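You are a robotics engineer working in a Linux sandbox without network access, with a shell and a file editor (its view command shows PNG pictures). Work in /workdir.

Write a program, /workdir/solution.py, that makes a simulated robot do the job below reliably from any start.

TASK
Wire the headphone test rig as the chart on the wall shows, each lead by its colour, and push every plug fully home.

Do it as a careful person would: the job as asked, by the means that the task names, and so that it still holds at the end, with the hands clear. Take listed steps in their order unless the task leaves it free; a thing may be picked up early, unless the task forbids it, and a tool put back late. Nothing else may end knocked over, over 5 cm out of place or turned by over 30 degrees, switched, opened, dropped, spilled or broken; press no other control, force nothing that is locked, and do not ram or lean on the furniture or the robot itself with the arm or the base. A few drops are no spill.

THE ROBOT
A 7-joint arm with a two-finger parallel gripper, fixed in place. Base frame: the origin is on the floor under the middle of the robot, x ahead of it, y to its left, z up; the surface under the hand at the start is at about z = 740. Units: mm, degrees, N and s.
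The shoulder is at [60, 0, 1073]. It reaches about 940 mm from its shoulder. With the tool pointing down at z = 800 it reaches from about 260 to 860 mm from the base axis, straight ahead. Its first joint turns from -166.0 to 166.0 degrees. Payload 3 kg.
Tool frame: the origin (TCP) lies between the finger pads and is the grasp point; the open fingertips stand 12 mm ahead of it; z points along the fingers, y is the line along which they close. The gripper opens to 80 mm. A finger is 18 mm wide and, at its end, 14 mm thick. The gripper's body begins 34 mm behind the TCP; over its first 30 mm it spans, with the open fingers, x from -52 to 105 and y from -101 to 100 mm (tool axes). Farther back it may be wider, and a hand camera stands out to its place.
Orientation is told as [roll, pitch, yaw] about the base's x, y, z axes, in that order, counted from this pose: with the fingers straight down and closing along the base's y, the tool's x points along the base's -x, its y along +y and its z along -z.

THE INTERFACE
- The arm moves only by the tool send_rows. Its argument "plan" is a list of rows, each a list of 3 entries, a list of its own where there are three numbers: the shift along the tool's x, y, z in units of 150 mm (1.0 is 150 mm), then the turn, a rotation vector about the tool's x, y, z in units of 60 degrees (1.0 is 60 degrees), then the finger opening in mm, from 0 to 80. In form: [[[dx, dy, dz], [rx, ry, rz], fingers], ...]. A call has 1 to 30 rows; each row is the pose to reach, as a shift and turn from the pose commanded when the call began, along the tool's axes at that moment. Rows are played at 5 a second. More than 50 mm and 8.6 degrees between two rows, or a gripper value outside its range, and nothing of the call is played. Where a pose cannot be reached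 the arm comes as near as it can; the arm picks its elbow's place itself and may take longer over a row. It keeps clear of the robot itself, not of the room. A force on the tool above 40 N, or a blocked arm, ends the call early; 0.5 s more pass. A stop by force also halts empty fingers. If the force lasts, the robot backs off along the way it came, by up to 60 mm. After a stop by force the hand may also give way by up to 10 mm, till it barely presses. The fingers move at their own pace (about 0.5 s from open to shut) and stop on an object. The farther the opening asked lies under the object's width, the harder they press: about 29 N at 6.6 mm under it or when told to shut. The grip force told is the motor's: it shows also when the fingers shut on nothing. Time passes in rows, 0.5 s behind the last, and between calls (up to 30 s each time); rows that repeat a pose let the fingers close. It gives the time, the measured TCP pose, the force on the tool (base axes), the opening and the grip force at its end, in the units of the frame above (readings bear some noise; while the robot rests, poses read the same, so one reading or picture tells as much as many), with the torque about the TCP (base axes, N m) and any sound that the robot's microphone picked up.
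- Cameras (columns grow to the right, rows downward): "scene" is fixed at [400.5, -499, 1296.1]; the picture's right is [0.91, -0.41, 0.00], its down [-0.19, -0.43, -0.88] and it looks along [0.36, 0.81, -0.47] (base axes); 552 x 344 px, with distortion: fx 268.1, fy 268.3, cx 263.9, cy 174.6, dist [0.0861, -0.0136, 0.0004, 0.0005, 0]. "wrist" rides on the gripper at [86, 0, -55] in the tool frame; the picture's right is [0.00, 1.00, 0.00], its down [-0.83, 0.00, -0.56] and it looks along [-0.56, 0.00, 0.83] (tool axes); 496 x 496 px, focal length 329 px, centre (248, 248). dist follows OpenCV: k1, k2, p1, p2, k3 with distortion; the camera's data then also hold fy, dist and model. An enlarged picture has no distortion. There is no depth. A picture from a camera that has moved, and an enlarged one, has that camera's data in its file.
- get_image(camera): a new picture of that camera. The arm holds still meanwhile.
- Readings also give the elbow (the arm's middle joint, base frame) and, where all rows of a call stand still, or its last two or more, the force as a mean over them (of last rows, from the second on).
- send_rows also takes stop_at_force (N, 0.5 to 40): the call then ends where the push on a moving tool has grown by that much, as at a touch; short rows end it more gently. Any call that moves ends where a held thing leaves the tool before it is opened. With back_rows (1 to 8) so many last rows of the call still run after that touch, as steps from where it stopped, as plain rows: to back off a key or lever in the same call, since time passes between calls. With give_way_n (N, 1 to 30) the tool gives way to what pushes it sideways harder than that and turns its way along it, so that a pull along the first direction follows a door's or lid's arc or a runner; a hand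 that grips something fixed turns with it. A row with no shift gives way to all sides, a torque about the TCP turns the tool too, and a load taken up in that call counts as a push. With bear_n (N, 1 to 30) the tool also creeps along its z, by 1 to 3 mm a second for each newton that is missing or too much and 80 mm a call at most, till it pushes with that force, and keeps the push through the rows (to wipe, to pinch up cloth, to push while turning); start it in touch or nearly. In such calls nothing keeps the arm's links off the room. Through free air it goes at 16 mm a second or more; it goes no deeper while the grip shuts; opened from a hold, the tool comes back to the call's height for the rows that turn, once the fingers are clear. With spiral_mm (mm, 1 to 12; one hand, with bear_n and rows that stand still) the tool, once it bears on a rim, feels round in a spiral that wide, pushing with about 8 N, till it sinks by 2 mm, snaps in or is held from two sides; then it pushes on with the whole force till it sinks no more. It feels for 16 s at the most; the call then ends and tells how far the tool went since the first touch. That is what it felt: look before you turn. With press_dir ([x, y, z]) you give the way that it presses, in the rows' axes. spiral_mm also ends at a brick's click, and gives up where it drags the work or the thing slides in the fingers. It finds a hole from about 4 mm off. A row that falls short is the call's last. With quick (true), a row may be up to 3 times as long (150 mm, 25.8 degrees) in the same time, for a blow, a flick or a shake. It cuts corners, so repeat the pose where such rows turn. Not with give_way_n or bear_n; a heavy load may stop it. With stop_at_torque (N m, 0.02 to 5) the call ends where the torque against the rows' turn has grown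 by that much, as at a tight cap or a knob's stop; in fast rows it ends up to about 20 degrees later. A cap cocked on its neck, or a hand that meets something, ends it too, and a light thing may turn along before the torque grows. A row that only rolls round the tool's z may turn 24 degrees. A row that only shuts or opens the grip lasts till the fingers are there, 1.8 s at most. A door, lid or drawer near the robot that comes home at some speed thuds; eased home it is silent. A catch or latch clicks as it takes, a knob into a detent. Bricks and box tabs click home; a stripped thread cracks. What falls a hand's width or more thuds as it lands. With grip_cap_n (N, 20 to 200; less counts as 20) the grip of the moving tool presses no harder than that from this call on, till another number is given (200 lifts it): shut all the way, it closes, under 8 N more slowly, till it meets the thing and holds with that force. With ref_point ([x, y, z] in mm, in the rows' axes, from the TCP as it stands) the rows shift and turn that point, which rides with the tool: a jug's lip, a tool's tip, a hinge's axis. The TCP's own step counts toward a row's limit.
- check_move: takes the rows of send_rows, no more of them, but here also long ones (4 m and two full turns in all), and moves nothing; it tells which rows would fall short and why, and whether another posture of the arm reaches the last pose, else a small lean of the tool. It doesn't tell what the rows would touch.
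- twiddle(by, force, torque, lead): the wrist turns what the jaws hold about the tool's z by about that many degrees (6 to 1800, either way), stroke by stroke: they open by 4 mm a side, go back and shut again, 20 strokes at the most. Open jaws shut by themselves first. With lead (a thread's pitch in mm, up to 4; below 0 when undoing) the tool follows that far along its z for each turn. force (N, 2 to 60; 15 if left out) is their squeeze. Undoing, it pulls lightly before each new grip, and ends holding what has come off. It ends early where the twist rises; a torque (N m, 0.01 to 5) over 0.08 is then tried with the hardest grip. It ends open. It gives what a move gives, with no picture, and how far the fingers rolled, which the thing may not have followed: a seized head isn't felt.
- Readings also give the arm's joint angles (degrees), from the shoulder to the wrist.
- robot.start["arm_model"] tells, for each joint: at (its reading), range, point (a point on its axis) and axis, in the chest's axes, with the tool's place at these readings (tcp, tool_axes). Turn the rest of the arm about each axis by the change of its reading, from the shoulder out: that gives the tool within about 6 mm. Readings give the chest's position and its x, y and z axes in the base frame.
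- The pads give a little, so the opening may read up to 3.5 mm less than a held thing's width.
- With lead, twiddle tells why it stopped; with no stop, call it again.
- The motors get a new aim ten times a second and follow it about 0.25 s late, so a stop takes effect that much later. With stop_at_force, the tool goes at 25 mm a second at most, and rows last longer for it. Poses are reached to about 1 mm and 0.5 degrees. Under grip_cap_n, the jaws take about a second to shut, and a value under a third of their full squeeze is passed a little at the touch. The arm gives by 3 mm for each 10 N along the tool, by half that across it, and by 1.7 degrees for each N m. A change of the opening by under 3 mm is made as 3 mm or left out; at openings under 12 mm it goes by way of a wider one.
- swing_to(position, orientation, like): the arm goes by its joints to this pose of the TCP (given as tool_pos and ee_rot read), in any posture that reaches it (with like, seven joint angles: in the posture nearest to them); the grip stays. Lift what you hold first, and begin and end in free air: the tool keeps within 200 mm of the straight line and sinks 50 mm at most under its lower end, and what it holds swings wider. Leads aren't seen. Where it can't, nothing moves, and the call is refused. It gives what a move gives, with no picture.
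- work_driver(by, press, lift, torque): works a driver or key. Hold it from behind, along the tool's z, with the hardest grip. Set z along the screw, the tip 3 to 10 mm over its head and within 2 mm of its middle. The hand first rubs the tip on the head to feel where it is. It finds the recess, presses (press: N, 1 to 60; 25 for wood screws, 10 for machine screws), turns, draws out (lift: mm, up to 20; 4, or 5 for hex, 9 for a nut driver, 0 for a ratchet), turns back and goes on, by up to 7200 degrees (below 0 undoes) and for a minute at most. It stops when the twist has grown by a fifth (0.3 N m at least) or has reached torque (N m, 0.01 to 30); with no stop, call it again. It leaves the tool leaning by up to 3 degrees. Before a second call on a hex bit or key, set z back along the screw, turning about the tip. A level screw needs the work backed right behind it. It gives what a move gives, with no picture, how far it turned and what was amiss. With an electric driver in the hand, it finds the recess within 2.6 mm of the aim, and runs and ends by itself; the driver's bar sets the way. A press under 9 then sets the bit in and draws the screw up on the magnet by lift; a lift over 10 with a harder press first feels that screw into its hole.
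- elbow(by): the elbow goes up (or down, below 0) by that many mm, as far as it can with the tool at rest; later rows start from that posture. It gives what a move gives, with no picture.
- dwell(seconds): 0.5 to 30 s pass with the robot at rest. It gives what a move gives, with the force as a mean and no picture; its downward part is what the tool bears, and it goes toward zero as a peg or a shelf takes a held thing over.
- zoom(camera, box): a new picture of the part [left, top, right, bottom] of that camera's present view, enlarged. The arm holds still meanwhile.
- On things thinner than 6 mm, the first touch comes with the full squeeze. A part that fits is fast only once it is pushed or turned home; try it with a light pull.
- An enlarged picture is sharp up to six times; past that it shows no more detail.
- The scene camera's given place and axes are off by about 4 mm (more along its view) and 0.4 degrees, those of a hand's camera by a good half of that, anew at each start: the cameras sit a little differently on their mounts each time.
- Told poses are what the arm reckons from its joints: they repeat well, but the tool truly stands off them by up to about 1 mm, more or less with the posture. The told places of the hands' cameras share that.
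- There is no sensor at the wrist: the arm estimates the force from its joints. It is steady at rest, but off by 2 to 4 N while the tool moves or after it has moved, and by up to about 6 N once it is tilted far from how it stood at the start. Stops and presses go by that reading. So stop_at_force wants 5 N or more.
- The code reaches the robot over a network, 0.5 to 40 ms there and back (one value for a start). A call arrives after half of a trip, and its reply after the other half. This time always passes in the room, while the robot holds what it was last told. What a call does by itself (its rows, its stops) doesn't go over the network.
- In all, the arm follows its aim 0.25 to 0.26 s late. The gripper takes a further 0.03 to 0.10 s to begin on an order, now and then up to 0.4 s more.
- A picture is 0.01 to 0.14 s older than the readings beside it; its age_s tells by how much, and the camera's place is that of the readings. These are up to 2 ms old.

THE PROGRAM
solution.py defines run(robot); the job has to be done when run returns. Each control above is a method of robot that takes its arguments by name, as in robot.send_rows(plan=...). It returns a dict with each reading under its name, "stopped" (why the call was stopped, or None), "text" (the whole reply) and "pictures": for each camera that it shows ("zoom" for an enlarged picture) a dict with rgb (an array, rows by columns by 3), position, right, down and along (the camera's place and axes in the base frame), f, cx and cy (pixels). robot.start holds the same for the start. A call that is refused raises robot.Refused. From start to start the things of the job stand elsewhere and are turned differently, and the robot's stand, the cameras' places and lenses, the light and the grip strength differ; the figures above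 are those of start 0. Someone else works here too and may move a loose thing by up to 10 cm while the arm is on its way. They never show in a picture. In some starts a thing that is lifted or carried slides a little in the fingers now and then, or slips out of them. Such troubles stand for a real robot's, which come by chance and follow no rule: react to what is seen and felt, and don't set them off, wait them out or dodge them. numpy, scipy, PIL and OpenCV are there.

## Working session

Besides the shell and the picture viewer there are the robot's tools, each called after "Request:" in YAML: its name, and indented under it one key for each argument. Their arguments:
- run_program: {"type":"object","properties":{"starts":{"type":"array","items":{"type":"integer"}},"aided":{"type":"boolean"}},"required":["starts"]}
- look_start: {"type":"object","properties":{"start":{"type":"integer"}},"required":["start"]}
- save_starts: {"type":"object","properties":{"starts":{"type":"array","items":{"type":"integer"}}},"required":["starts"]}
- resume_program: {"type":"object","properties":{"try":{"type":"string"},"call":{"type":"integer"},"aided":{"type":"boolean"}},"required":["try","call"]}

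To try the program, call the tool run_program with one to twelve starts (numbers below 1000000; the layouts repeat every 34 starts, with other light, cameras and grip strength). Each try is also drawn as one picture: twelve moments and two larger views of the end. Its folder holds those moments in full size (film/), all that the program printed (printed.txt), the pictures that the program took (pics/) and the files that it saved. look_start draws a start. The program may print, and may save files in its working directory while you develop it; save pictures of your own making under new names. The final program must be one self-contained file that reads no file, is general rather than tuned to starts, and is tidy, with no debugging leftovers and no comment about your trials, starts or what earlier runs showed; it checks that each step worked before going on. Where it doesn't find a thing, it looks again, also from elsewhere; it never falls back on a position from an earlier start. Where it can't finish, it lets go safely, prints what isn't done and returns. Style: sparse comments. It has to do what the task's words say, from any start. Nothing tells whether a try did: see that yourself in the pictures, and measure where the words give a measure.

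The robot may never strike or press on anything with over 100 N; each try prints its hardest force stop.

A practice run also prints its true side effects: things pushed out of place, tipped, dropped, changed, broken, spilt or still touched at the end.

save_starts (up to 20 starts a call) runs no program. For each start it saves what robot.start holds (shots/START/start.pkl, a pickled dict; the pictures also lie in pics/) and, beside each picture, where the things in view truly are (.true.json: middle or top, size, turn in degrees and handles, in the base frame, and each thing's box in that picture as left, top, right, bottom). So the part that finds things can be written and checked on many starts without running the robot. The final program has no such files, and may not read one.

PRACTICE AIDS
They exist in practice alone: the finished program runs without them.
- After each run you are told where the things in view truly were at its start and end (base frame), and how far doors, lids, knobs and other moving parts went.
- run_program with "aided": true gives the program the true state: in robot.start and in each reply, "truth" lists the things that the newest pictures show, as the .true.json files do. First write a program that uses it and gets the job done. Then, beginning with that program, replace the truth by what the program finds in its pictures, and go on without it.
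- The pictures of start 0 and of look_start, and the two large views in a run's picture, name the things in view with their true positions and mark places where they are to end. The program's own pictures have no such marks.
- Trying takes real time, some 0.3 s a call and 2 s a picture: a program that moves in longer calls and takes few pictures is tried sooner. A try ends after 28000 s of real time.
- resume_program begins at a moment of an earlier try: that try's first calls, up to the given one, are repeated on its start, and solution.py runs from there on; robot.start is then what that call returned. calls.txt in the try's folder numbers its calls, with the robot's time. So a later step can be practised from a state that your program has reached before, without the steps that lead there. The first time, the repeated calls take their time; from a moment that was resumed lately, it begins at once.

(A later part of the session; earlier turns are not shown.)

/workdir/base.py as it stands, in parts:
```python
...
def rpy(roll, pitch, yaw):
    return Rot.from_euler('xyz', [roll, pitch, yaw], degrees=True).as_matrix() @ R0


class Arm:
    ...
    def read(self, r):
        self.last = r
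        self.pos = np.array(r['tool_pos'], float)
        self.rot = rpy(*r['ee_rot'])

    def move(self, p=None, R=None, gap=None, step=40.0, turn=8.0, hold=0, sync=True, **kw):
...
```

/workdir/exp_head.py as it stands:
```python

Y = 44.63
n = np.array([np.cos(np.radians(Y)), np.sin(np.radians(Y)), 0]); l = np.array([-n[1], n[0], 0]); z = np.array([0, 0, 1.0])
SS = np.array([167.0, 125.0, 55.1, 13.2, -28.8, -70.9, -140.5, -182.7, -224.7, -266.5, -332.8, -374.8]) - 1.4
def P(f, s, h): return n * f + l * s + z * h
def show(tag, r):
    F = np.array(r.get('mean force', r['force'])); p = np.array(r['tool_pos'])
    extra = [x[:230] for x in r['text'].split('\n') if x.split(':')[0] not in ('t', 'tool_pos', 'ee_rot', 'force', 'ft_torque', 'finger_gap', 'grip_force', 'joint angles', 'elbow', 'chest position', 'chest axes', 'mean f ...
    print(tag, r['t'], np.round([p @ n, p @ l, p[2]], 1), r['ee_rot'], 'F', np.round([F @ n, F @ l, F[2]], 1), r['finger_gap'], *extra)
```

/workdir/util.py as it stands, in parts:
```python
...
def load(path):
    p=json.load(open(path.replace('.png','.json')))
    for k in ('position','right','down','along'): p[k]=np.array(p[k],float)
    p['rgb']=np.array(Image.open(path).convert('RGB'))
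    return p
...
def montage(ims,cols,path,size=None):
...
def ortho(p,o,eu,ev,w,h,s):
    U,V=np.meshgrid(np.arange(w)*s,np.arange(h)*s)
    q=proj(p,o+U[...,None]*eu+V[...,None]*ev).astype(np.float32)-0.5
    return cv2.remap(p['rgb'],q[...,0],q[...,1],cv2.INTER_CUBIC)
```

Request:
run_program:
  starts: [0]
  aided: true

```text
start 0: the program ran to its end; ended at 116 s after 96 calls; force stops 0; side effects: rig white lead a is still touched; picture: runs/007_start0/film.png
truly, at the start (base frame, mm): white lead middle [292.0, 399.0, 743.0]; white plug middle [329.0, 494.0, 746.0], turned -37.0 degrees; white plug middle [371.0, 462.0, 746.0], turned -37.0 degrees; red lead middle [168.0, 492.0, 743.0]; red plug middle [227.0, 573.0, 746.0], turned -51.0 degrees; red plug middle [260.0, 533.0, 746.0], turned -51.0 degrees; blue lead middle [400.0, 210.0, 743.0]; blue plug middle [490.0, 274.0, 747.0], turned -67.0 degrees; blue plug middle [507.0, 225.0, 747.0], turned -71.0 degrees; yellow lead middle [397.0, 305.0, 743.0]; yellow plug middle [420.0, 412.0, 747.0], turned -26.0 degrees; yellow plug middle [467.0, 389.0, 747.0], turned -26.0 degrees; green lead middle [617.0, 98.0, 743.0]; green plug middle [703.0, 151.0, 746.0], turned -74.0 degrees; green plug middle [718.0, 101.0, 746.0], turned -74.0 degrees; orange lead middle [506.0, 125.0, 743.0]
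truly, at the end (base frame, mm): white lead middle [272.0, 476.0, 756.0]; white plug middle [335.0, 563.0, 785.0], turned -45.0 degrees; white plug middle [383.0, 464.0, 746.0], turned -83.0 degrees; red lead middle [168.0, 492.0, 743.0]; red plug middle [227.0, 573.0, 746.0], turned -51.0 degrees; red plug middle [260.0, 533.0, 746.0], turned -51.0 degrees; blue lead middle [400.0, 210.0, 743.0]; blue plug middle [490.0, 274.0, 747.0], turned -67.0 degrees; blue plug middle [507.0, 225.0, 747.0], turned -71.0 degrees; yellow lead middle [397.0, 305.0, 743.0]; yellow plug middle [420.0, 412.0, 747.0], turned -26.0 degrees; yellow plug middle [467.0, 389.0, 747.0], turned -26.0 degrees; green lead middle [617.0, 98.0, 743.0]; green plug middle [703.0, 151.0, 746.0], turned -74.0 degrees; green plug middle [718.0, 101.0, 746.0], turned -74.0 degrees; orange lead middle [506.0, 125.0, 743.0]
4.6] F [1.4 0.2 0.1] 10.8
-- plain -1 0
  touch 64.4 [643.8 165.  791.4] [0.0, 0.0, 44.5] F [-2.  -0.4 -0.1] 10.8
  plain 66.1 [655.4 165.7 790.7] [-0.2, 0.6, 44.6] F [-18.2  -1.6   3.5] 10.8
  zero 66.8 [655.6 165.7 790.7] [-0.2, 0.6, 44.6] F [-19.2  -1.8   3.8] 10.8
  out 68.8 [634.1 165.3 791.4] [0.0, -0.1, 44.6] F [ 0.1 -0.8 -0.4] 10.8
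-- give 0 -1
  touch 71.4 [644.5 165.3 790.8] [0.0, 0.0, 44.5] F [-1.2 -0.2  0.2] 10.8
  give 74.9 [656.3 165.9 790.6] [-0.8, 0.5, 43.9] F [-15.2  -0.6   1.1] 10.8
  zero 75.6 [656.3 165.9 790.6] [-0.8, 0.5, 43.9] F [-22.   -0.2   0.9] 10.8
  out 77.5 [635.6 164.8 793.3] [-0.6, -0.5, 43.8] F [-0.3 -0.7 -0.3] 10.8
-- give 1 0
  touch 80.2 [644.5 166.8 791.4] [-0.3, 0.2, 44.7] F [-1.8 -0.4  0.2] 10.8
  give 83.7 [661.2 165.1 791.9] [0.7, 3.5, 45.6] F [-13.   -1.8   1.7] 10.8 heard: snap
  zero 84.4 [661.2 165.1 791.9] [0.7, 3.5, 45.6] F [-18.   -2.2   0.2] 10.8
  out 86.3 [641.1 163.9 795.8] [0.8, 2.9, 45.7] F [ 0.1 -0.4 -1. ] 10.8 heard: pop
-- spiral 0 -1
  touch 89.0 [644.5 165.2 790.4] [-0.1, 0.0, 44.6] F [-0.7  0.3  0.1] 10.8
  spiral 93.4 [660.8 165.5 792. ] [-0.6, 0.9, 44.6] F [-9.6 -1.2  2. ] 10.8 the tool went since the first touch: [9.9, 9.2, 1.4] heard: snap stopped in row 6: it sank and bears again, or is held from two sides; the commanded pose is now the measured one
  zero 94.1 [660.8 165.5 792. ] [-0.6, 0.9, 44.6] F [-1.2  0.8 -0.6] 10.8
  out 96.0 [633.6 165.7 791.4] [-0.6, 0.9, 44.5] F [ 0.6 -1.1 -0.1] 10.8 heard: pop
-- spiral 2 1
  touch 98.7 [644.1 166.9 792.7] [0.3, -0.1, 44.5] F [-0.4 -0.7 -0.3] 10.8
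  spiral 102.4 [661.1 165.6 791.9] [-0.4, 1.2, 44.4] F [-8.4 -1.8  1.6] 10.8 the tool went since the first touch: [9.4, 8.7, 0.4] heard: snap stopped in row 6: it sank and bears again, or is held from two sides; the commanded pose is now the measured one
  zero 103.1 [661.1 165.7 791.9] [-0.4, 1.3, 44.3] F [-3.5 -2.2  0.8] 10.8
  out 105.1 [634.  166.  791.8] [-0.4, 1.2, 44.3] F [ 0.2 -1.6 -1. ] 10.8 heard: pop
-- spiral -1 -2.5
  touch 107.7 [644.  164.  788.9] [0.1, 0.0, 44.7] F [0.2 0.1 0.5] 10.8
  spiral 113.7 [661.3 165.4 791.8] [-0.1, 1.2, 45.0] F [-8.8 -0.1  1.1] 10.8 the tool went since the first touch: [9.6, 10.9, 4.3] heard: snap stopped in row 6: it sank and bears again, or is held from two sides; the commanded pose is now the measured one
  zero 114.4 [661.3 165.4 791.8] [-0.1, 1.2, 45.0] F [-4.4 -0.5  1.5] 10.8
  out 116.4 [633.4 165.6 791.4] [-0.1, 1.2, 45.0] F [0.2 0.2 0.3] 10.8 heard: pop
```

```bash
cd /workdir; head -36 runs/007_start0/printed.txt | grep -v zero | sed 's/stopped in row.*//' | cut -c1-170
```

```text
grip 4.7 [576.1 119.3 753.1] [0.1, -0.1, 52.9] F [-0.5  0.8  1. ] 10.8
-- plain 0 0
  touch 9.2 [644.  166.2 792. ] [-0.2, 0.1, 44.8] F [-3.7 -1.7  1.2] 10.8
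  plain 10.9 [657.8 165.8 790.9] [-0.3, 0.7, 44.7] F [-12.9  -2.8   3.1] 10.8 heard: snap
  out 13.6 [634.4 166.1 790.9] [-0.2, 0.1, 44.8] F [ 0.3 -1.3  0.6] 10.8 heard: pop
-- spiral 0 0
  touch 16.4 [644.7 166.  791.3] [-0.2, 0.1, 44.3] F [-0.3  0.1 -0.8] 10.8
  spiral 20.1 [658.2 165.4 791.7] [-0.3, 1.5, 44.6] F [-8.8 -1.5  1.1] 10.8 the tool went since the first touch: [7.4, 7.1, 0.6] heard: snap 
  out 22.8 [630.9 165.9 791.2] [-0.3, 1.5, 44.5] F [-0.7 -1.  -0.5] 10.8 heard: pop
-- give 0 0
  touch 25.4 [644.5 165.9 790.6] [-0.2, -0.1, 44.5] F [ 0.1 -0.1 -0.5] 10.8
  give 28.9 [658.5 164.8 791.1] [1.1, 2.5, 46.7] F [-14.5  -1.3   1.4] 10.8 heard: snap
  out 31.6 [637.6 163.8 794.9] [1.1, 1.6, 46.7] F [-0.5 -0.8 -0.6] 10.8 heard: pop
-- bear 0 0
  touch 34.4 [644.3 165.1 791.2] [0.0, 0.2, 44.4] F [-0.6  0.7 -0.9] 10.8
  bear 37.9 [658.5 165.5 791.5] [-0.2, 0.7, 44.5] F [-14.9  -1.7   4.7] 10.8 heard: snap
  out 40.6 [636.8 165.6 791.3] [0.0, 0.1, 44.4] F [ 0.3 -0.7  0.1] 10.8 heard: pop
-- plain 0 1
  touch 43.4 [644.5 165.2 792.6] [0.0, 0.1, 44.7] F [-0.1 -0.6 -0.1] 10.8
  plain 45.1 [658.2 165.5 791.7] [-0.1, 0.6, 44.8] F [-10.1  -0.7  -0.8] 10.8 heard: snap
  out 47.8 [634.5 166.2 793.1] [0.0, 0.1, 44.8] F [ 0.4  0.1 -0.2] 10.8 heard: pop
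-- plain 0 -1
  touch 50.4 [644.3 165.9 790.3] [0.0, 0.1, 44.7] F [-0.9 -0.4 -0.2] 10.8
  plain 52.1 [653.8 165.7 789.5] [-0.2, 0.7, 44.6] F [-25.4  -3.6   4.9] 10.8
  out 54.8 [634.3 166.5 790.6] [0.0, -0.2, 44.7] F [0.1 0.1 1.7] 10.8
-- plain 1 0
  touch 57.4 [645.1 166.2 791.6] [0.0, -0.2, 44.6] F [-1.4  0.3  0.3] 10.8
  plain 59.1 [654.9 165.8 790.5] [-0.2, 0.7, 44.4] F [-23.6  -3.8   4.7] 10.8
  out 61.8 [634.5 166.6 791.3] [0.0, -0.1, 44.6] F [1.4 0.2 0.1] 10.8
```

```bash
cd /workdir && python3 -c "
from util import *
L=lambda n:load(f'runs/004_start0/pics/{n:03d}_wrist.png')
Y=np.radians(44.63);n=np.array([np.cos(Y),np.sin(Y),0]);l=np.array([-n[1],n[0],0]);z=np.array([0,0,1.])
c=n*674-l*105.7
ims=[ortho(p,c+n*180+l*350+z*816,-l,-n,1400,480,0.5) for p in (L(2),L(4))]
for im in ims:
    for x in range(0,1400,100): im[::4,x]=(255,0,0)
    for y in range(60,480,100): im[y,::4]=(255,0,0)
montage(ims,1,'view/a.png')
"

```

```text
(no output)
```

View /workdir/view/a.png

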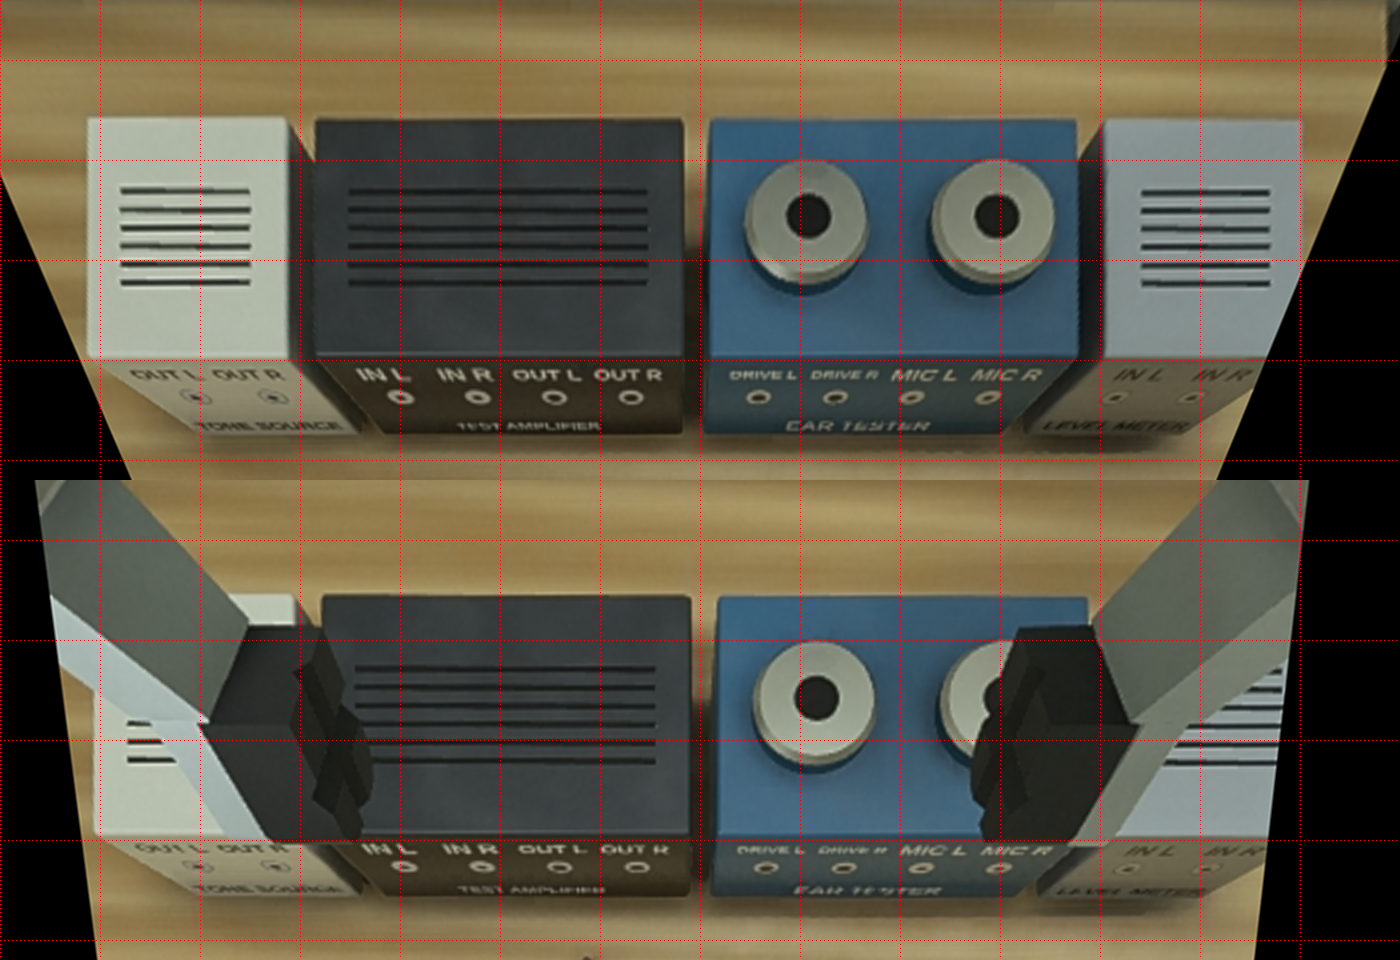

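```bash
cd /workdir && mkdir -p src && cat > src/a_geom.py <<'EOF'
"""Wires the headphone test rig as the wall chart shows. Units: mm, degrees, N."""
import cv2
import numpy as np
from scipy import ndimage
from scipy.optimize import least_squares
from scipy.spatial.transform import Rotation

UP = np.array([0.0, 0.0, 1.0])
BENCH_Z = 740.0

# The rig. Its frame: x into the front panels, y to the left, origin on the floor under their middle.
BOX_TOP = BENCH_Z + 78
BOX_DEPTH = 120
RIG_HALF = 302
SOCKET_Y = np.array([273, 231, 161, 119, 77, 35, -35, -77, -119, -161, -231, -273], float)
SOCKET_Z = BENCH_Z + 45
WIDE_SOCKETS = range(4, 8)
DARK_PANELS = range(2, 10)


def unit(v):
    return v / np.linalg.norm(v, axis=-1, keepdims=True)


def heading(yaw):
    a = np.radians(yaw)
    return np.array([np.cos(a), np.sin(a), 0.0])


def bearing(v):
    return np.degrees(np.arctan2(v[1], v[0]))


def wrap(angle):
    return (angle + 180) % 360 - 180


def turn(rotvec):
    return Rotation.from_rotvec(rotvec, degrees=True).as_matrix()


def turn_of(matrix):
    return Rotation.from_matrix(matrix).as_rotvec(degrees=True)


def tool_axes(roll, pitch, yaw):
    return Rotation.from_euler('xyz', [roll, pitch, yaw], degrees=True).as_matrix() @ np.diag([-1.0, 1.0, -1.0])


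class Frame:
    """A rigid pose: axes as the columns of R, origin p."""

    def __init__(self, R=None, p=(0, 0, 0)):
        self.R = np.eye(3) if R is None else R
        self.p = np.array(p, float)

    def __matmul__(self, other):
        return Frame(self.R @ other.R, self.R @ other.p + self.p)

    def __call__(self, points):
        return np.asarray(points, float) @ self.R.T + self.p

    def inverse(self):
        return Frame(self.R.T, -self.R.T @ self.p)

    def shifted(self, by):
        return Frame(self.R, self.p + by)


def pose(p, yaw=0.0, pitch=0.0):
    return Frame(tool_axes(0, pitch, yaw), p)


def sample(image, uv, fill=None):
    """Bilinear lookup; pixel centres lie at half-integers."""
    uv = np.asarray(uv, np.float32)
    flat = uv.reshape(-1, 2) - 0.5
    count = len(flat)
    width = min(count, 1024)
    grid = np.resize(flat, (-(-count // width), width, 2))
    mode = cv2.BORDER_REPLICATE if fill is None else cv2.BORDER_CONSTANT
    out = cv2.remap(image, grid, None, cv2.INTER_LINEAR, borderMode=mode, borderValue=(fill or 0,) * 4)
    return out.reshape((-1,) + image.shape[2:])[:count].reshape(uv.shape[:-1] + image.shape[2:])


class View:
    """A picture with its camera's pose (x right, y down, z along) and the tool's pose at that moment."""

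    def __init__(self, picture, camera=None, tool=None, gap=None):
        self.rgb = np.asarray(picture['rgb'], np.float32)
        self.camera = camera or told_camera(picture)
        self.focal = np.array([picture['f'], picture.get('fy', picture['f'])], float)
        self.centre = np.array([picture['cx'], picture['cy']], float)
        self.dist = picture.get('dist')
        self.tool, self.gap = tool, gap
        self.size = np.array(self.rgb.shape[1::-1])

    def project(self, points):
        q = (np.asarray(points, float) - self.camera.p) @ self.camera.R
        xy = np.clip(q[..., :2] / np.maximum(q[..., 2:], 1e-3), -20, 20)
        if self.dist is not None:
            r2 = np.minimum((xy ** 2).sum(-1, keepdims=True), 4)
            xy = xy * (1 + self.dist[0] * r2 + self.dist[1] * r2 ** 2)
        return xy * self.focal + self.centre

    def rays(self, uv):
        xy = (np.asarray(uv, float) - self.centre) / self.focal
        return np.concatenate([xy, np.ones_like(xy[..., :1])], -1) @ self.camera.R.T

    def on_plane(self, uv, axis, level):
        d = self.rays(uv)
        return self.camera.p + d * (level - self.camera.p[axis]) / d[..., axis:axis + 1]

    def shows(self, points, margin=2):
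        """Which points lie in the picture and are not behind a finger."""
        uv = self.project(points)
        seen = ((uv > margin) & (uv < self.size - margin)).all(-1)
        if self.tool is None:
            return seen
        to_tool = self.tool.inverse()
        eye, d = to_tool(self.camera.p), (np.asarray(points) - self.camera.p) @ self.tool.R
        run = np.minimum(d[..., :1], -1e-6)
        near, far = eye + d * (9 - eye[0]) / run, eye + d * (-9 - eye[0]) / run
        return seen & ~((near[..., 2] < 13.5) & (np.abs(far[..., 1]) > self.gap / 2 - 2.5))


def told_camera(picture):
    axes = np.column_stack([picture['right'], picture['down'], picture['along']])
    return Frame(Rotation.from_matrix(axes).as_matrix(), picture['position'])


def chroma(rgb):
    """Log ratios red/green and blue/green, which shade leaves nearly alone."""
    logs = np.log(rgb + 8.0)
    return np.stack([logs[..., 0] - logs[..., 1], logs[..., 2] - logs[..., 1]], -1)


def ramp(x, low, high):
    return np.clip((x - low) / (high - low), 0, 1)


def plane_grid(xs, ys, zs):
    return np.squeeze(np.stack(np.meshgrid(xs, ys, zs, indexing='ij'), -1))
EOF
cat > src/b_rig.py <<'EOF'
def find_rig(views):
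    """Matches the row of pale, black, teal and grey box tops. Gives (score up to 1, rig frame in the base)."""
    cell = 6.0
    axis = np.arange(-1200, 1201, cell)
    grid = plane_grid(axis, axis, [BOX_TOP])
    maps = np.zeros((4,) + grid.shape[:2], np.float32)
    count = np.zeros(grid.shape[:2], np.float32)
    for view in views:
        seen = view.shows(grid)
        rgb = sample(cv2.GaussianBlur(view.rgb, (0, 0), 1), view.project(grid))
        c = chroma(rgb)
        warmth = c[..., 0] - c[..., 1]
        level = rgb.max(-1) / np.percentile(view.rgb.max(-1), 85)
        teal = ramp(-warmth, 0.3, 0.45) * ramp(-c[..., 0], 0.15, 0.28) * ramp(c[..., 1], 0.55, 0.42)
        plain = ramp(np.abs(warmth), 0.34, 0.22)
        wood = ramp(warmth, 0.25, 0.4) * ramp(level, 0.35, 0.55)
        maps += seen * (np.stack([plain * ramp(level, 0.55, 0.75), plain * ramp(level, 0.72, 0.52), teal, wood]) - 0.3)
        count += seen
    maps /= np.maximum(count, 1) * 0.7
    span = np.arange(-62, 63) * cell
    offsets = plane_grid(span, span, [0.0])
    best = (-1.0, None)
    for yaw in range(-120, 121, 3):
        x, y = offsets @ heading(yaw), offsets @ heading(yaw + 90)
        row = (x > 0) & (x < BOX_DEPTH)
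        parts = [row & (np.abs(y) > 202) & (np.abs(y) < RIG_HALF), row & (y > 6) & (y < 190),
                 row & (y < -6) & (y > -190), (x < -90) & (x > -200) & (np.abs(y) < 250)]
        score = sum(weight * cv2.filter2D(layer, -1, (part / part.sum()).astype(np.float32))
                    for weight, layer, part in zip((0.25, 0.25, 0.4, 0.1), maps, parts))
        ahead = grid @ heading(yaw)
        score[(ahead < 350) | (np.hypot(grid[..., 0], grid[..., 1]) > 900)] = -1
        at = np.unravel_index(score.argmax(), score.shape)
        if score[at] > best[0]:
            best = (float(score[at]), Frame(turn(UP * yaw), grid[at] * [1, 1, 0]))
    return best
EOF
cat > t_rig.py <<'EOF'
exec(open('src/a_geom.py').read());exec(open('src/b_rig.py').read())
import pickle,time,json
from util import montage
ims=[];out={}
for i in range(24):
    s=pickle.load(open(f'shots/{i}/start.pkl','rb'))
    w=View(s['pictures']['wrist'],tool=Frame(tool_axes(*s['ee_rot']),s['tool_pos']),gap=80);sc=View(s['pictures']['scene'])
    t=time.time();r=[find_rig(v) for v in ([w,sc],[w],[sc])]
    F=r[0][1]
    print(i,round(time.time()-t,1),[(round(a,2),f.p[:2].astype(int).tolist(),int(round(bearing(f.R[:,0])))) for a,f in r], 'base in rig',F.inverse().p.round()[:2],'reach',np.hypot(*F([[-15,273,0],[-15,-273,0]])[:,:2].T).round())
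    g=F(plane_grid(np.arange(200,-400,-2.5),np.arange(500,-500,-2.5),[BOX_TOP]))
    im=np.where(w.shows(g)[...,None],sample(w.rgb,w.project(g)),sample(sc.rgb,sc.project(g))).astype(np.uint8).copy()
    cv2.rectangle(im,(79,32),(321,80),(255,0,0));ims.append(im[:130]);out[i]=(F.R,F.p)
montage(ims,4,'view/a.png');pickle.dump(out,open('rigs.pkl','wb'))
EOF
python3 t_rig.py
```

```text
0 8.5 [(0.74, [552, 396], 45), (0.64, [546, 402], 45), (0.71, [552, 390], 45)] base in rig [-670.  110.] reach [675. 759.]
1 8.4 [(0.62, [594, 366], 45), (0.62, [594, 366], 45), (0.58, [588, 372], 45)] base in rig [-679.  161.] reach [673. 793.]
2 9.1 [(0.71, [588, 432], 45), (0.45, [594, 432], 45), (0.68, [588, 432], 45)] base in rig [-721.  110.] reach [725. 804.]
3 8.6 [(0.46, [552, 396], 45), (0.25, [522, 336], 60), (0.44, [552, 396], 45)] base in rig [-670.  110.] reach [675. 759.]
4 9.9 [(0.48, [696, 330], 45), (0.19, [678, 288], 54), (0.48, [696, 336], 45)] base in rig [-725.  259.] reach [711. 887.]
5 10.8 [(0.65, [582, 432], 45), (0.18, [708, -108], -45), (0.66, [582, 432], 45)] base in rig [-717.  106.] reach [722. 798.]
6 9.0 [(0.58, [576, 342], 45), (0.4, [594, 360], 45), (0.6, [576, 342], 45)] base in rig [-649.  165.] reach [643. 771.]
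7 7.8 [(0.49, [720, -156], 0), (0.27, [726, -156], 0), (0.47, [720, -150], 0)] base in rig [-720.  156.] reach [715. 825.]
8 8.1 [(0.55, [624, 396], 45), (0.27, [636, 396], 45), (0.55, [624, 396], 45)] base in rig [-721.  161.] reach [715. 829.]
9 8.5 [(0.73, [594, 288], 45), (0.7, [594, 288], 45), (0.74, [594, 282], 45)] base in rig [-624.  216.] reach [611. 781.]
10 8.1 [(0.6, [684, 312], 48), (0.19, [762, 126], 57), (0.6, [684, 312], 48)] base in rig [-690.  300.] reach [675. 885.]
11 7.8 [(0.59, [690, 402], 45), (0.19, [894, -36], -63), (0.59, [690, 402], 45)] base in rig [-772.  204.] reach [760. 895.]
12 7.6 [(0.68, [624, 474], 45), (0.52, [624, 474], 45), (0.67, [624, 486], 45)] base in rig [-776.  106.] reach [779. 851.]
13 7.8 [(0.6, [600, 360], 45), (0.55, [594, 366], 45), (0.55, [600, 354], 45)] base in rig [-679.  170.] reach [672. 798.]
14 8.0 [(0.49, [516, 360], 45), (0.15, [744, 258], 18), (0.49, [516, 360], 45)] base in rig [-619.  110.] reach [626. 716.]
15 8.3 [(0.72, [702, 252], 45), (0.59, [702, 258], 45), (0.71, [696, 252], 45)] base in rig [-675.  318.] reach [661. 886.]
16 9.1 [(0.68, [552, 396], 45), (0.46, [558, 390], 45), (0.64, [552, 396], 45)] base in rig [-670.  110.] reach [675. 759.]
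17 8.1 [(0.62, [624, 246], 45), (0.63, [630, 252], 45), (0.68, [618, 240], 45)] base in rig [-615.  267.] reach [600. 808.]
18 8.0 [(0.64, [624, 330], 45), (0.55, [624, 330], 45), (0.6, [618, 330], 45)] base in rig [-675.  208.] reach [663. 816.]
19 8.4 [(0.72, [582, 426], 45), (0.2, [576, 420], 48), (0.71, [582, 432], 45)] base in rig [-713.  110.] reach [716. 796.]
20 8.6 [(0.59, [630, 324], 45), (0.52, [624, 324], 45), (0.53, [630, 330], 45)] base in rig [-675.  216.] reach [662. 821.]
21 7.6 [(0.67, [660, 438], 45), (0.23, [888, -48], -60), (0.67, [660, 438], 45)] base in rig [-776.  157.] reach [770. 874.]
22 8.3 [(0.61, [654, 432], 45), (0.3, [666, 432], 45), (0.61, [648, 432], 45)] base in rig [-768.  157.] reach [762. 867.]
23 7.5 [(0.69, [726, 276], 48), (0.37, [732, 276], 48), (0.69, [714, 282], 45)] base in rig [-691.  355.] reach [681. 923.]
```

View /workdir/view/a.png

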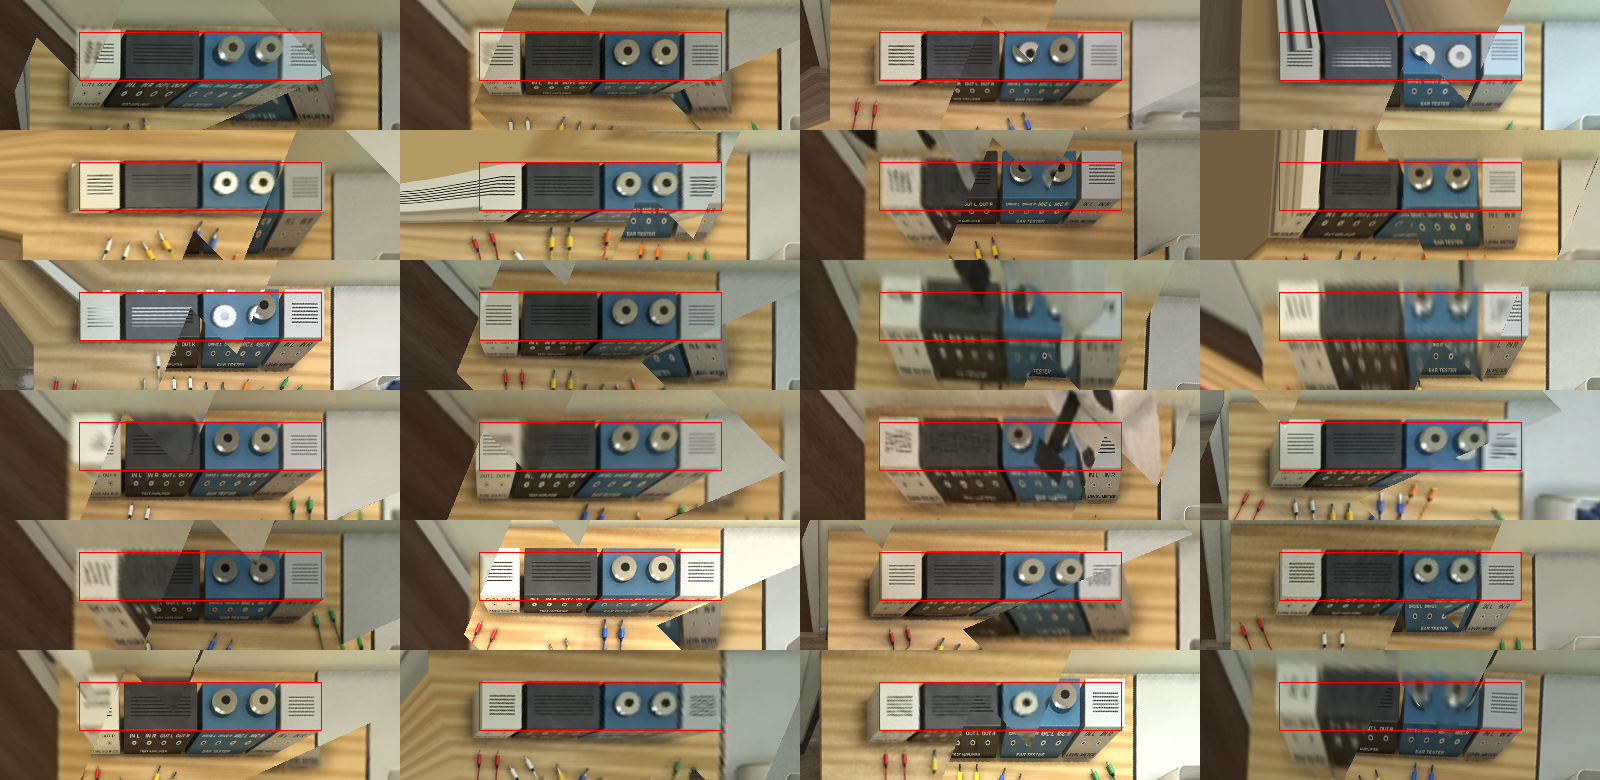

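```bash
cd /workdir && python3 - <<'EOF'
exec(open('src/a_geom.py').read())
import pickle,json
rigs=pickle.load(open('rigs.pkl','rb'))
A={}
for i in range(24):
    F=Frame(turn(UP*(0 if i==7 else 45)),rigs[i][1]).inverse();seen=set();far=0
    for n in ['scene','wrist']:
        for t in json.load(open(f'shots/{i}/pics/000_{n}.true.json'))['things']:
            if 'plug' in t['name'] and tuple(t['centre']) not in seen:
                seen.add(tuple(t['centre']));A.setdefault(t['name'],[]).append([*F(t['centre']),wrap(t['yaw']+90-(0 if i==7 else 45)),t['tilt'],np.hypot(t['centre'][0]-60,t['centre'][1])])
for k,v in A.items(): v=np.array(v);print(k,len(v),v.min(0).round(),v.max(0).round())
EOF
cat base.py exp_head.py > solution.py; cat >> solution.py <<'EOF'

def run(robot):
    a = Arm(robot)
    R = rpy(0, 0, Y)
    def Q(x, y, h): return P(674 + x, y - 107.1, h)
    def rel(): return np.round([a.pos @ n - 674, a.pos @ l + 107.1, a.pos[2]], 1)
    a.move(Q(-70, 110, 900), R, gap=25)
    for y, hs in ((110, (786, 782, 778, 772, 765, 756)), (302 + 60, (779, 768, 756)), (302 + 90, (779, 756)), (-302 - 30, (768, 756)), (-302 - 60, (779, 768))):
        a.move(Q(-60, a.pos @ l + 107.1, 800), R)
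        a.move(Q(-60, y, 800), R)
        for h in hs:
            a.move(Q(-58, y, h), R)
            r = a.move(Q(-11, y, h), R, step=3, stop_at_force=5)
            print('front', y, h, rel(), bool(r['stopped']))
            a.move(Q(-58, y, h), R)
    a.move(Q(-60, -362, 860), R)
    a.move(Q(-60, 415, 860), R)
    a.move(Q(50, 420, 860), R)
    for h in (779, 756):
        a.move(Q(50, 420, h), R)
        r = a.move(Q(50, 380, h), R, step=3, stop_at_force=5); print('side', rel(), bool(r['stopped']))
        a.move(Q(50, 420, h), R)
    for pitch in (-30, -22, -15):
        a.move(Q(60, 412, 800), rpy(0, pitch, Y))
        r = a.move(Q(60, 412, 745), rpy(0, pitch, Y), step=3, stop_at_force=5); print('camera', pitch, rel(), r['ft_torque'])
    a.move(Q(60, 412, 880), R)
    for c, yaw, big, k, beta in (([329, 494], 53, False, 0, 18), ([467, 389], 64, True, 7, 18)):
        d = np.array([np.cos(np.radians(yaw)), np.sin(np.radians(yaw)), 0])
        g = np.array([c[0], c[1], 0]) - d * (14 if big else 7)
        G = rpy(0, -beta, yaw); R = rpy(0, -beta, Y)
        a.move(g + z * 880, G, gap=30)
        a.move(g + z * 785, G)
        robot.get_image(camera='wrist')
        a.move(g + z * 762, G)
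        show('touch', a.move(g + z * 750, G, step=2, stop_at_force=5)); z0 = a.pos[2]
        show('grip', a.move(a.p + z * 0.5, gap=0, sync=False))
        a.move(g + z * 800, step=15)
        pin, front = (28, 20) if big else (14, 19)
        f0 = 674 - front - pin
        H = z0 + 0.5 + 45 - (7 if big else 6)
        a.move(P(674 - front - 50, SS[k], H), R, step=20, hold=2)
        robot.zoom(camera='wrist', box=[168, 280, 328, 440])
        print([(t['centre'], t['yaw'], t['tilt']) for t in robot.get_image(camera='wrist')['truth'] if 'plug' in t['name'] and t['centre'][2] > 760])
        a.move(P(f0 - 4, SS[k], H), R)
        show('  touch', a.move(a.p + n * 4.5, step=2, sync=False))
        show('  spiral', a.move(hold=5, bear_n=20, press_dir=(R.T @ n).tolist(), spiral_mm=3, sync=False))
        show('  push', a.move(a.p + n * 3, step=2, sync=False))
        show('  push', a.move(a.p + n * 3, step=2, sync=False))
        robot.zoom(camera='wrist', box=[168, 280, 328, 440])
        show('  relax', a.move(a.p - n * 6, step=2, sync=False))
        a.move(gap=22, sync=False)
        a.move(a.p + z * 70)
        a.move(P(673.5 + 86 - 1, SS[k], 860), rpy(0, 0, Y), hold=1)
        robot.zoom(camera='wrist', box=[198, 0, 298, 100])
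EOF
```

```text
white plug 43 [-177.   28.  746.  -29.   88.  414.] [-47. 235. 746.  33.  90. 695.]
red plug 42 [-182.  179.  746.  -26.   90.  491.] [ -2. 391. 746.  23.  90. 750.]
blue plug 48 [-156. -112.  747.  -30.   89.  458.] [-45.  -8. 747.  22.  90. 723.]
yellow plug 48 [-159.  -36.  747.  -35.   89.  455.] [-35. 119. 747.  30.  90. 702.]
green plug 46 [-198. -400.  746.  -36.   88.  495.] [  21. -182.  746.   30.   90.  839.]
orange plug 10 [-206. -226.  746.  -36.   90.  498.] [ -59. -107.  746.    6.   90.  750.]
```

Request:
run_program:
  starts: [0]
  aided: true

```text
start 0: the program ran to its end; ended at 169 s after 114 calls; force stops 2, the hardest at 40 N; side effects: none; picture: runs/008_start0/film.png
truly, at the start (base frame, mm): white lead middle [292.0, 399.0, 743.0]; white plug middle [329.0, 494.0, 746.0], turned -37.0 degrees; white plug middle [371.0, 462.0, 746.0], turned -37.0 degrees; red lead middle [168.0, 492.0, 743.0]; red plug middle [227.0, 573.0, 746.0], turned -51.0 degrees; red plug middle [260.0, 533.0, 746.0], turned -51.0 degrees; blue lead middle [400.0, 210.0, 743.0]; blue plug middle [490.0, 274.0, 747.0], turned -67.0 degrees; blue plug middle [507.0, 225.0, 747.0], turned -71.0 degrees; yellow lead middle [397.0, 305.0, 743.0]; yellow plug middle [420.0, 412.0, 747.0], turned -26.0 degrees; yellow plug middle [467.0, 389.0, 747.0], turned -26.0 degrees; green lead middle [617.0, 98.0, 743.0]; green plug middle [703.0, 151.0, 746.0], turned -74.0 degrees; green plug middle [718.0, 101.0, 746.0], turned -74.0 degrees; orange lead middle [506.0, 125.0, 743.0]
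truly, at the end (base frame, mm): white lead middle [280.0, 493.0, 756.0]; white plug middle [355.0, 583.0, 785.0], turned -45.0 degrees; white plug middle [381.0, 465.0, 746.0], turned -81.0 degrees; red lead middle [168.0, 492.0, 743.0]; red plug middle [227.0, 573.0, 746.0], turned -51.0 degrees; red plug middle [260.0, 533.0, 746.0], turned -51.0 degrees; blue lead middle [400.0, 210.0, 743.0]; blue plug middle [490.0, 274.0, 747.0], turned -67.0 degrees; blue plug middle [507.0, 225.0, 747.0], turned -71.0 degrees; yellow lead middle [484.0, 287.0, 759.0]; yellow plug middle [420.0, 410.0, 748.0], turned 10.0 degrees; yellow plug middle [608.0, 341.0, 785.0], turned -45.0 degrees; green lead middle [617.0, 98.0, 743.0]; green plug middle [703.0, 151.0, 746.0], turned -74.0 degrees; green plug middle [718.0, 101.0, 746.0], turned -74.0 degrees; orange lead middle [506.0, 125.0, 743.0]
09.6 764. ] True
front 110 756 [-51.2 110.  757. ] True
front 362 779 [-18.7 362.1 779. ] True
front 362 768 [-19.9 362.4 767.6] True
front 362 756 [-21.5 362.6 756.5] True
front 392 779 [-18.8 392.2 778.8] True
front 392 756 [-21.3 392.3 756.7] True
front -332 768 [ -14.  -331.9  768.5] True
front -332 756 [ -14.3 -331.6  756.5] True
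front -362 779 [ -14.1 -362.6  777.6] True
front -362 768 [ -13.8 -362.   767.9] True
side [ 49.5 402.5 778.2] True
side [ 49.9 402.4 755.6] True
camera -30 [ 60.4 412.2 755.2] [0.05, -0.05, 0.02]
camera -22 [ 60.5 411.5 755. ] [-0.03, -0.06, 0.09]
camera -15 [ 59.9 412.2 754.3] [0.07, -0.14, 0.01]
touch 127.1 [574.3 119.6 754.6] [-0.1, -17.8, 53.1] F [-0.6 -0.1  1.2] 30.5 stopped in row 6: the force on the tool passed its limit at 40 N (the readings are from after the stop); the commanded pose is now the measured one
grip 128.0 [574.3 119.6 754.6] [-0.1, -17.8, 53.1] F [-0.5  0.4  0.8] 10.8
[([319.0, 548.0, 785.0], -45.0, 91)]
  touch 132.6 [641.6 165.6 794. ] [0.2, -18.1, 44.7] F [ 0.  -0.7 -0.7] 10.8
  spiral 136.5 [655.3 165.5 794.1] [-0.4, -16.2, 44.7] F [-8.3 -0.4 -0.4] 10.8 the tool went since the first touch: [6.6, 7.1, 0.7] heard: snap stopped in row 6: it sank and bears again, or is held from two sides; the commanded pose is now the measured one
  push 137.4 [655.3 165.5 794.2] [-0.5, -16.1, 44.7] F [-9.9 -1.1  1.5] 10.8
  push 138.3 [655.4 165.6 794. ] [-0.6, -15.8, 44.7] F [-19.7  -2.5   3.4] 10.8
  relax 139.7 [655.4 165.5 793.8] [-0.4, -16.2, 44.7] F [ 0.9  0.9 -1.5] 10.8
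touch 150.0 [592.1 -56.  754.9] [-0.1, -17.9, 64.2] F [ 0.3 -0.6 -0.5] 29.7 stopped in row 6: the force on the tool passed its limit at 40 N (the readings are from after the stop); the commanded pose is now the measured one
grip 151.2 [592.2 -56.  754.8] [-0.1, -18.0, 64.2] F [ 0.5 -0.2 -0.5] 13.5
[([355.0, 583.0, 785.0], -45.0, 90), ([570.0, 303.0, 786.0], -45.0, 90)]
  touch 156.6 [ 626.6 -184.2  793.3] [-0.1, -17.9, 44.7] F [-0.1  0.1 -0.7] 13.5
  spiral 162.2 [ 658.2 -184.8  792.8] [0.2, -17.2, 45.0] F [-6.9  0.4 -0.8] 13.5 the tool went since the first touch: [13.1, 12.4, 0.3] heard: snap stopped in row 6: it sank and bears again, or is held from two sides; the commanded pose is now the measured one
  push 163.1 [ 658.2 -184.8  792.9] [0.2, -17.1, 45.0] F [-11.2   1.    1.8] 13.5
  push 164.1 [ 658.3 -184.8  792.8] [0.3, -16.8, 44.9] F [-20.4   1.4   3.9] 13.5
  relax 165.4 [ 658.3 -184.8  792.6] [0.2, -17.0, 44.9] F [-4.6  0.   0.1] 13.5
```

```bash
cd /workdir; head -7 runs/008_start0/printed.txt; python3 -c "
from util import *
import glob
fs=sorted(glob.glob('runs/008_start0/pics/*.png'))[2:]
fs=[f for f in fs if 'scene' not in f]
montage([load(f)['rgb'] for f in fs[:18]],5,'view/a.png',(330,330))
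"
```

```text
front 110 786 [-17.2 109.3 785.2] True
front 110 782 [-17.2 110.4 781.9] True
front 110 778 [-17.3 110.1 777.8] True
front 110 772 [-51.  109.9 772.6] True
front 110 765 [-50.8 109.6 764. ] True
front 110 756 [-51.2 110.  757. ] True
front 362 779 [-18.7 362.1 779. ] True
```

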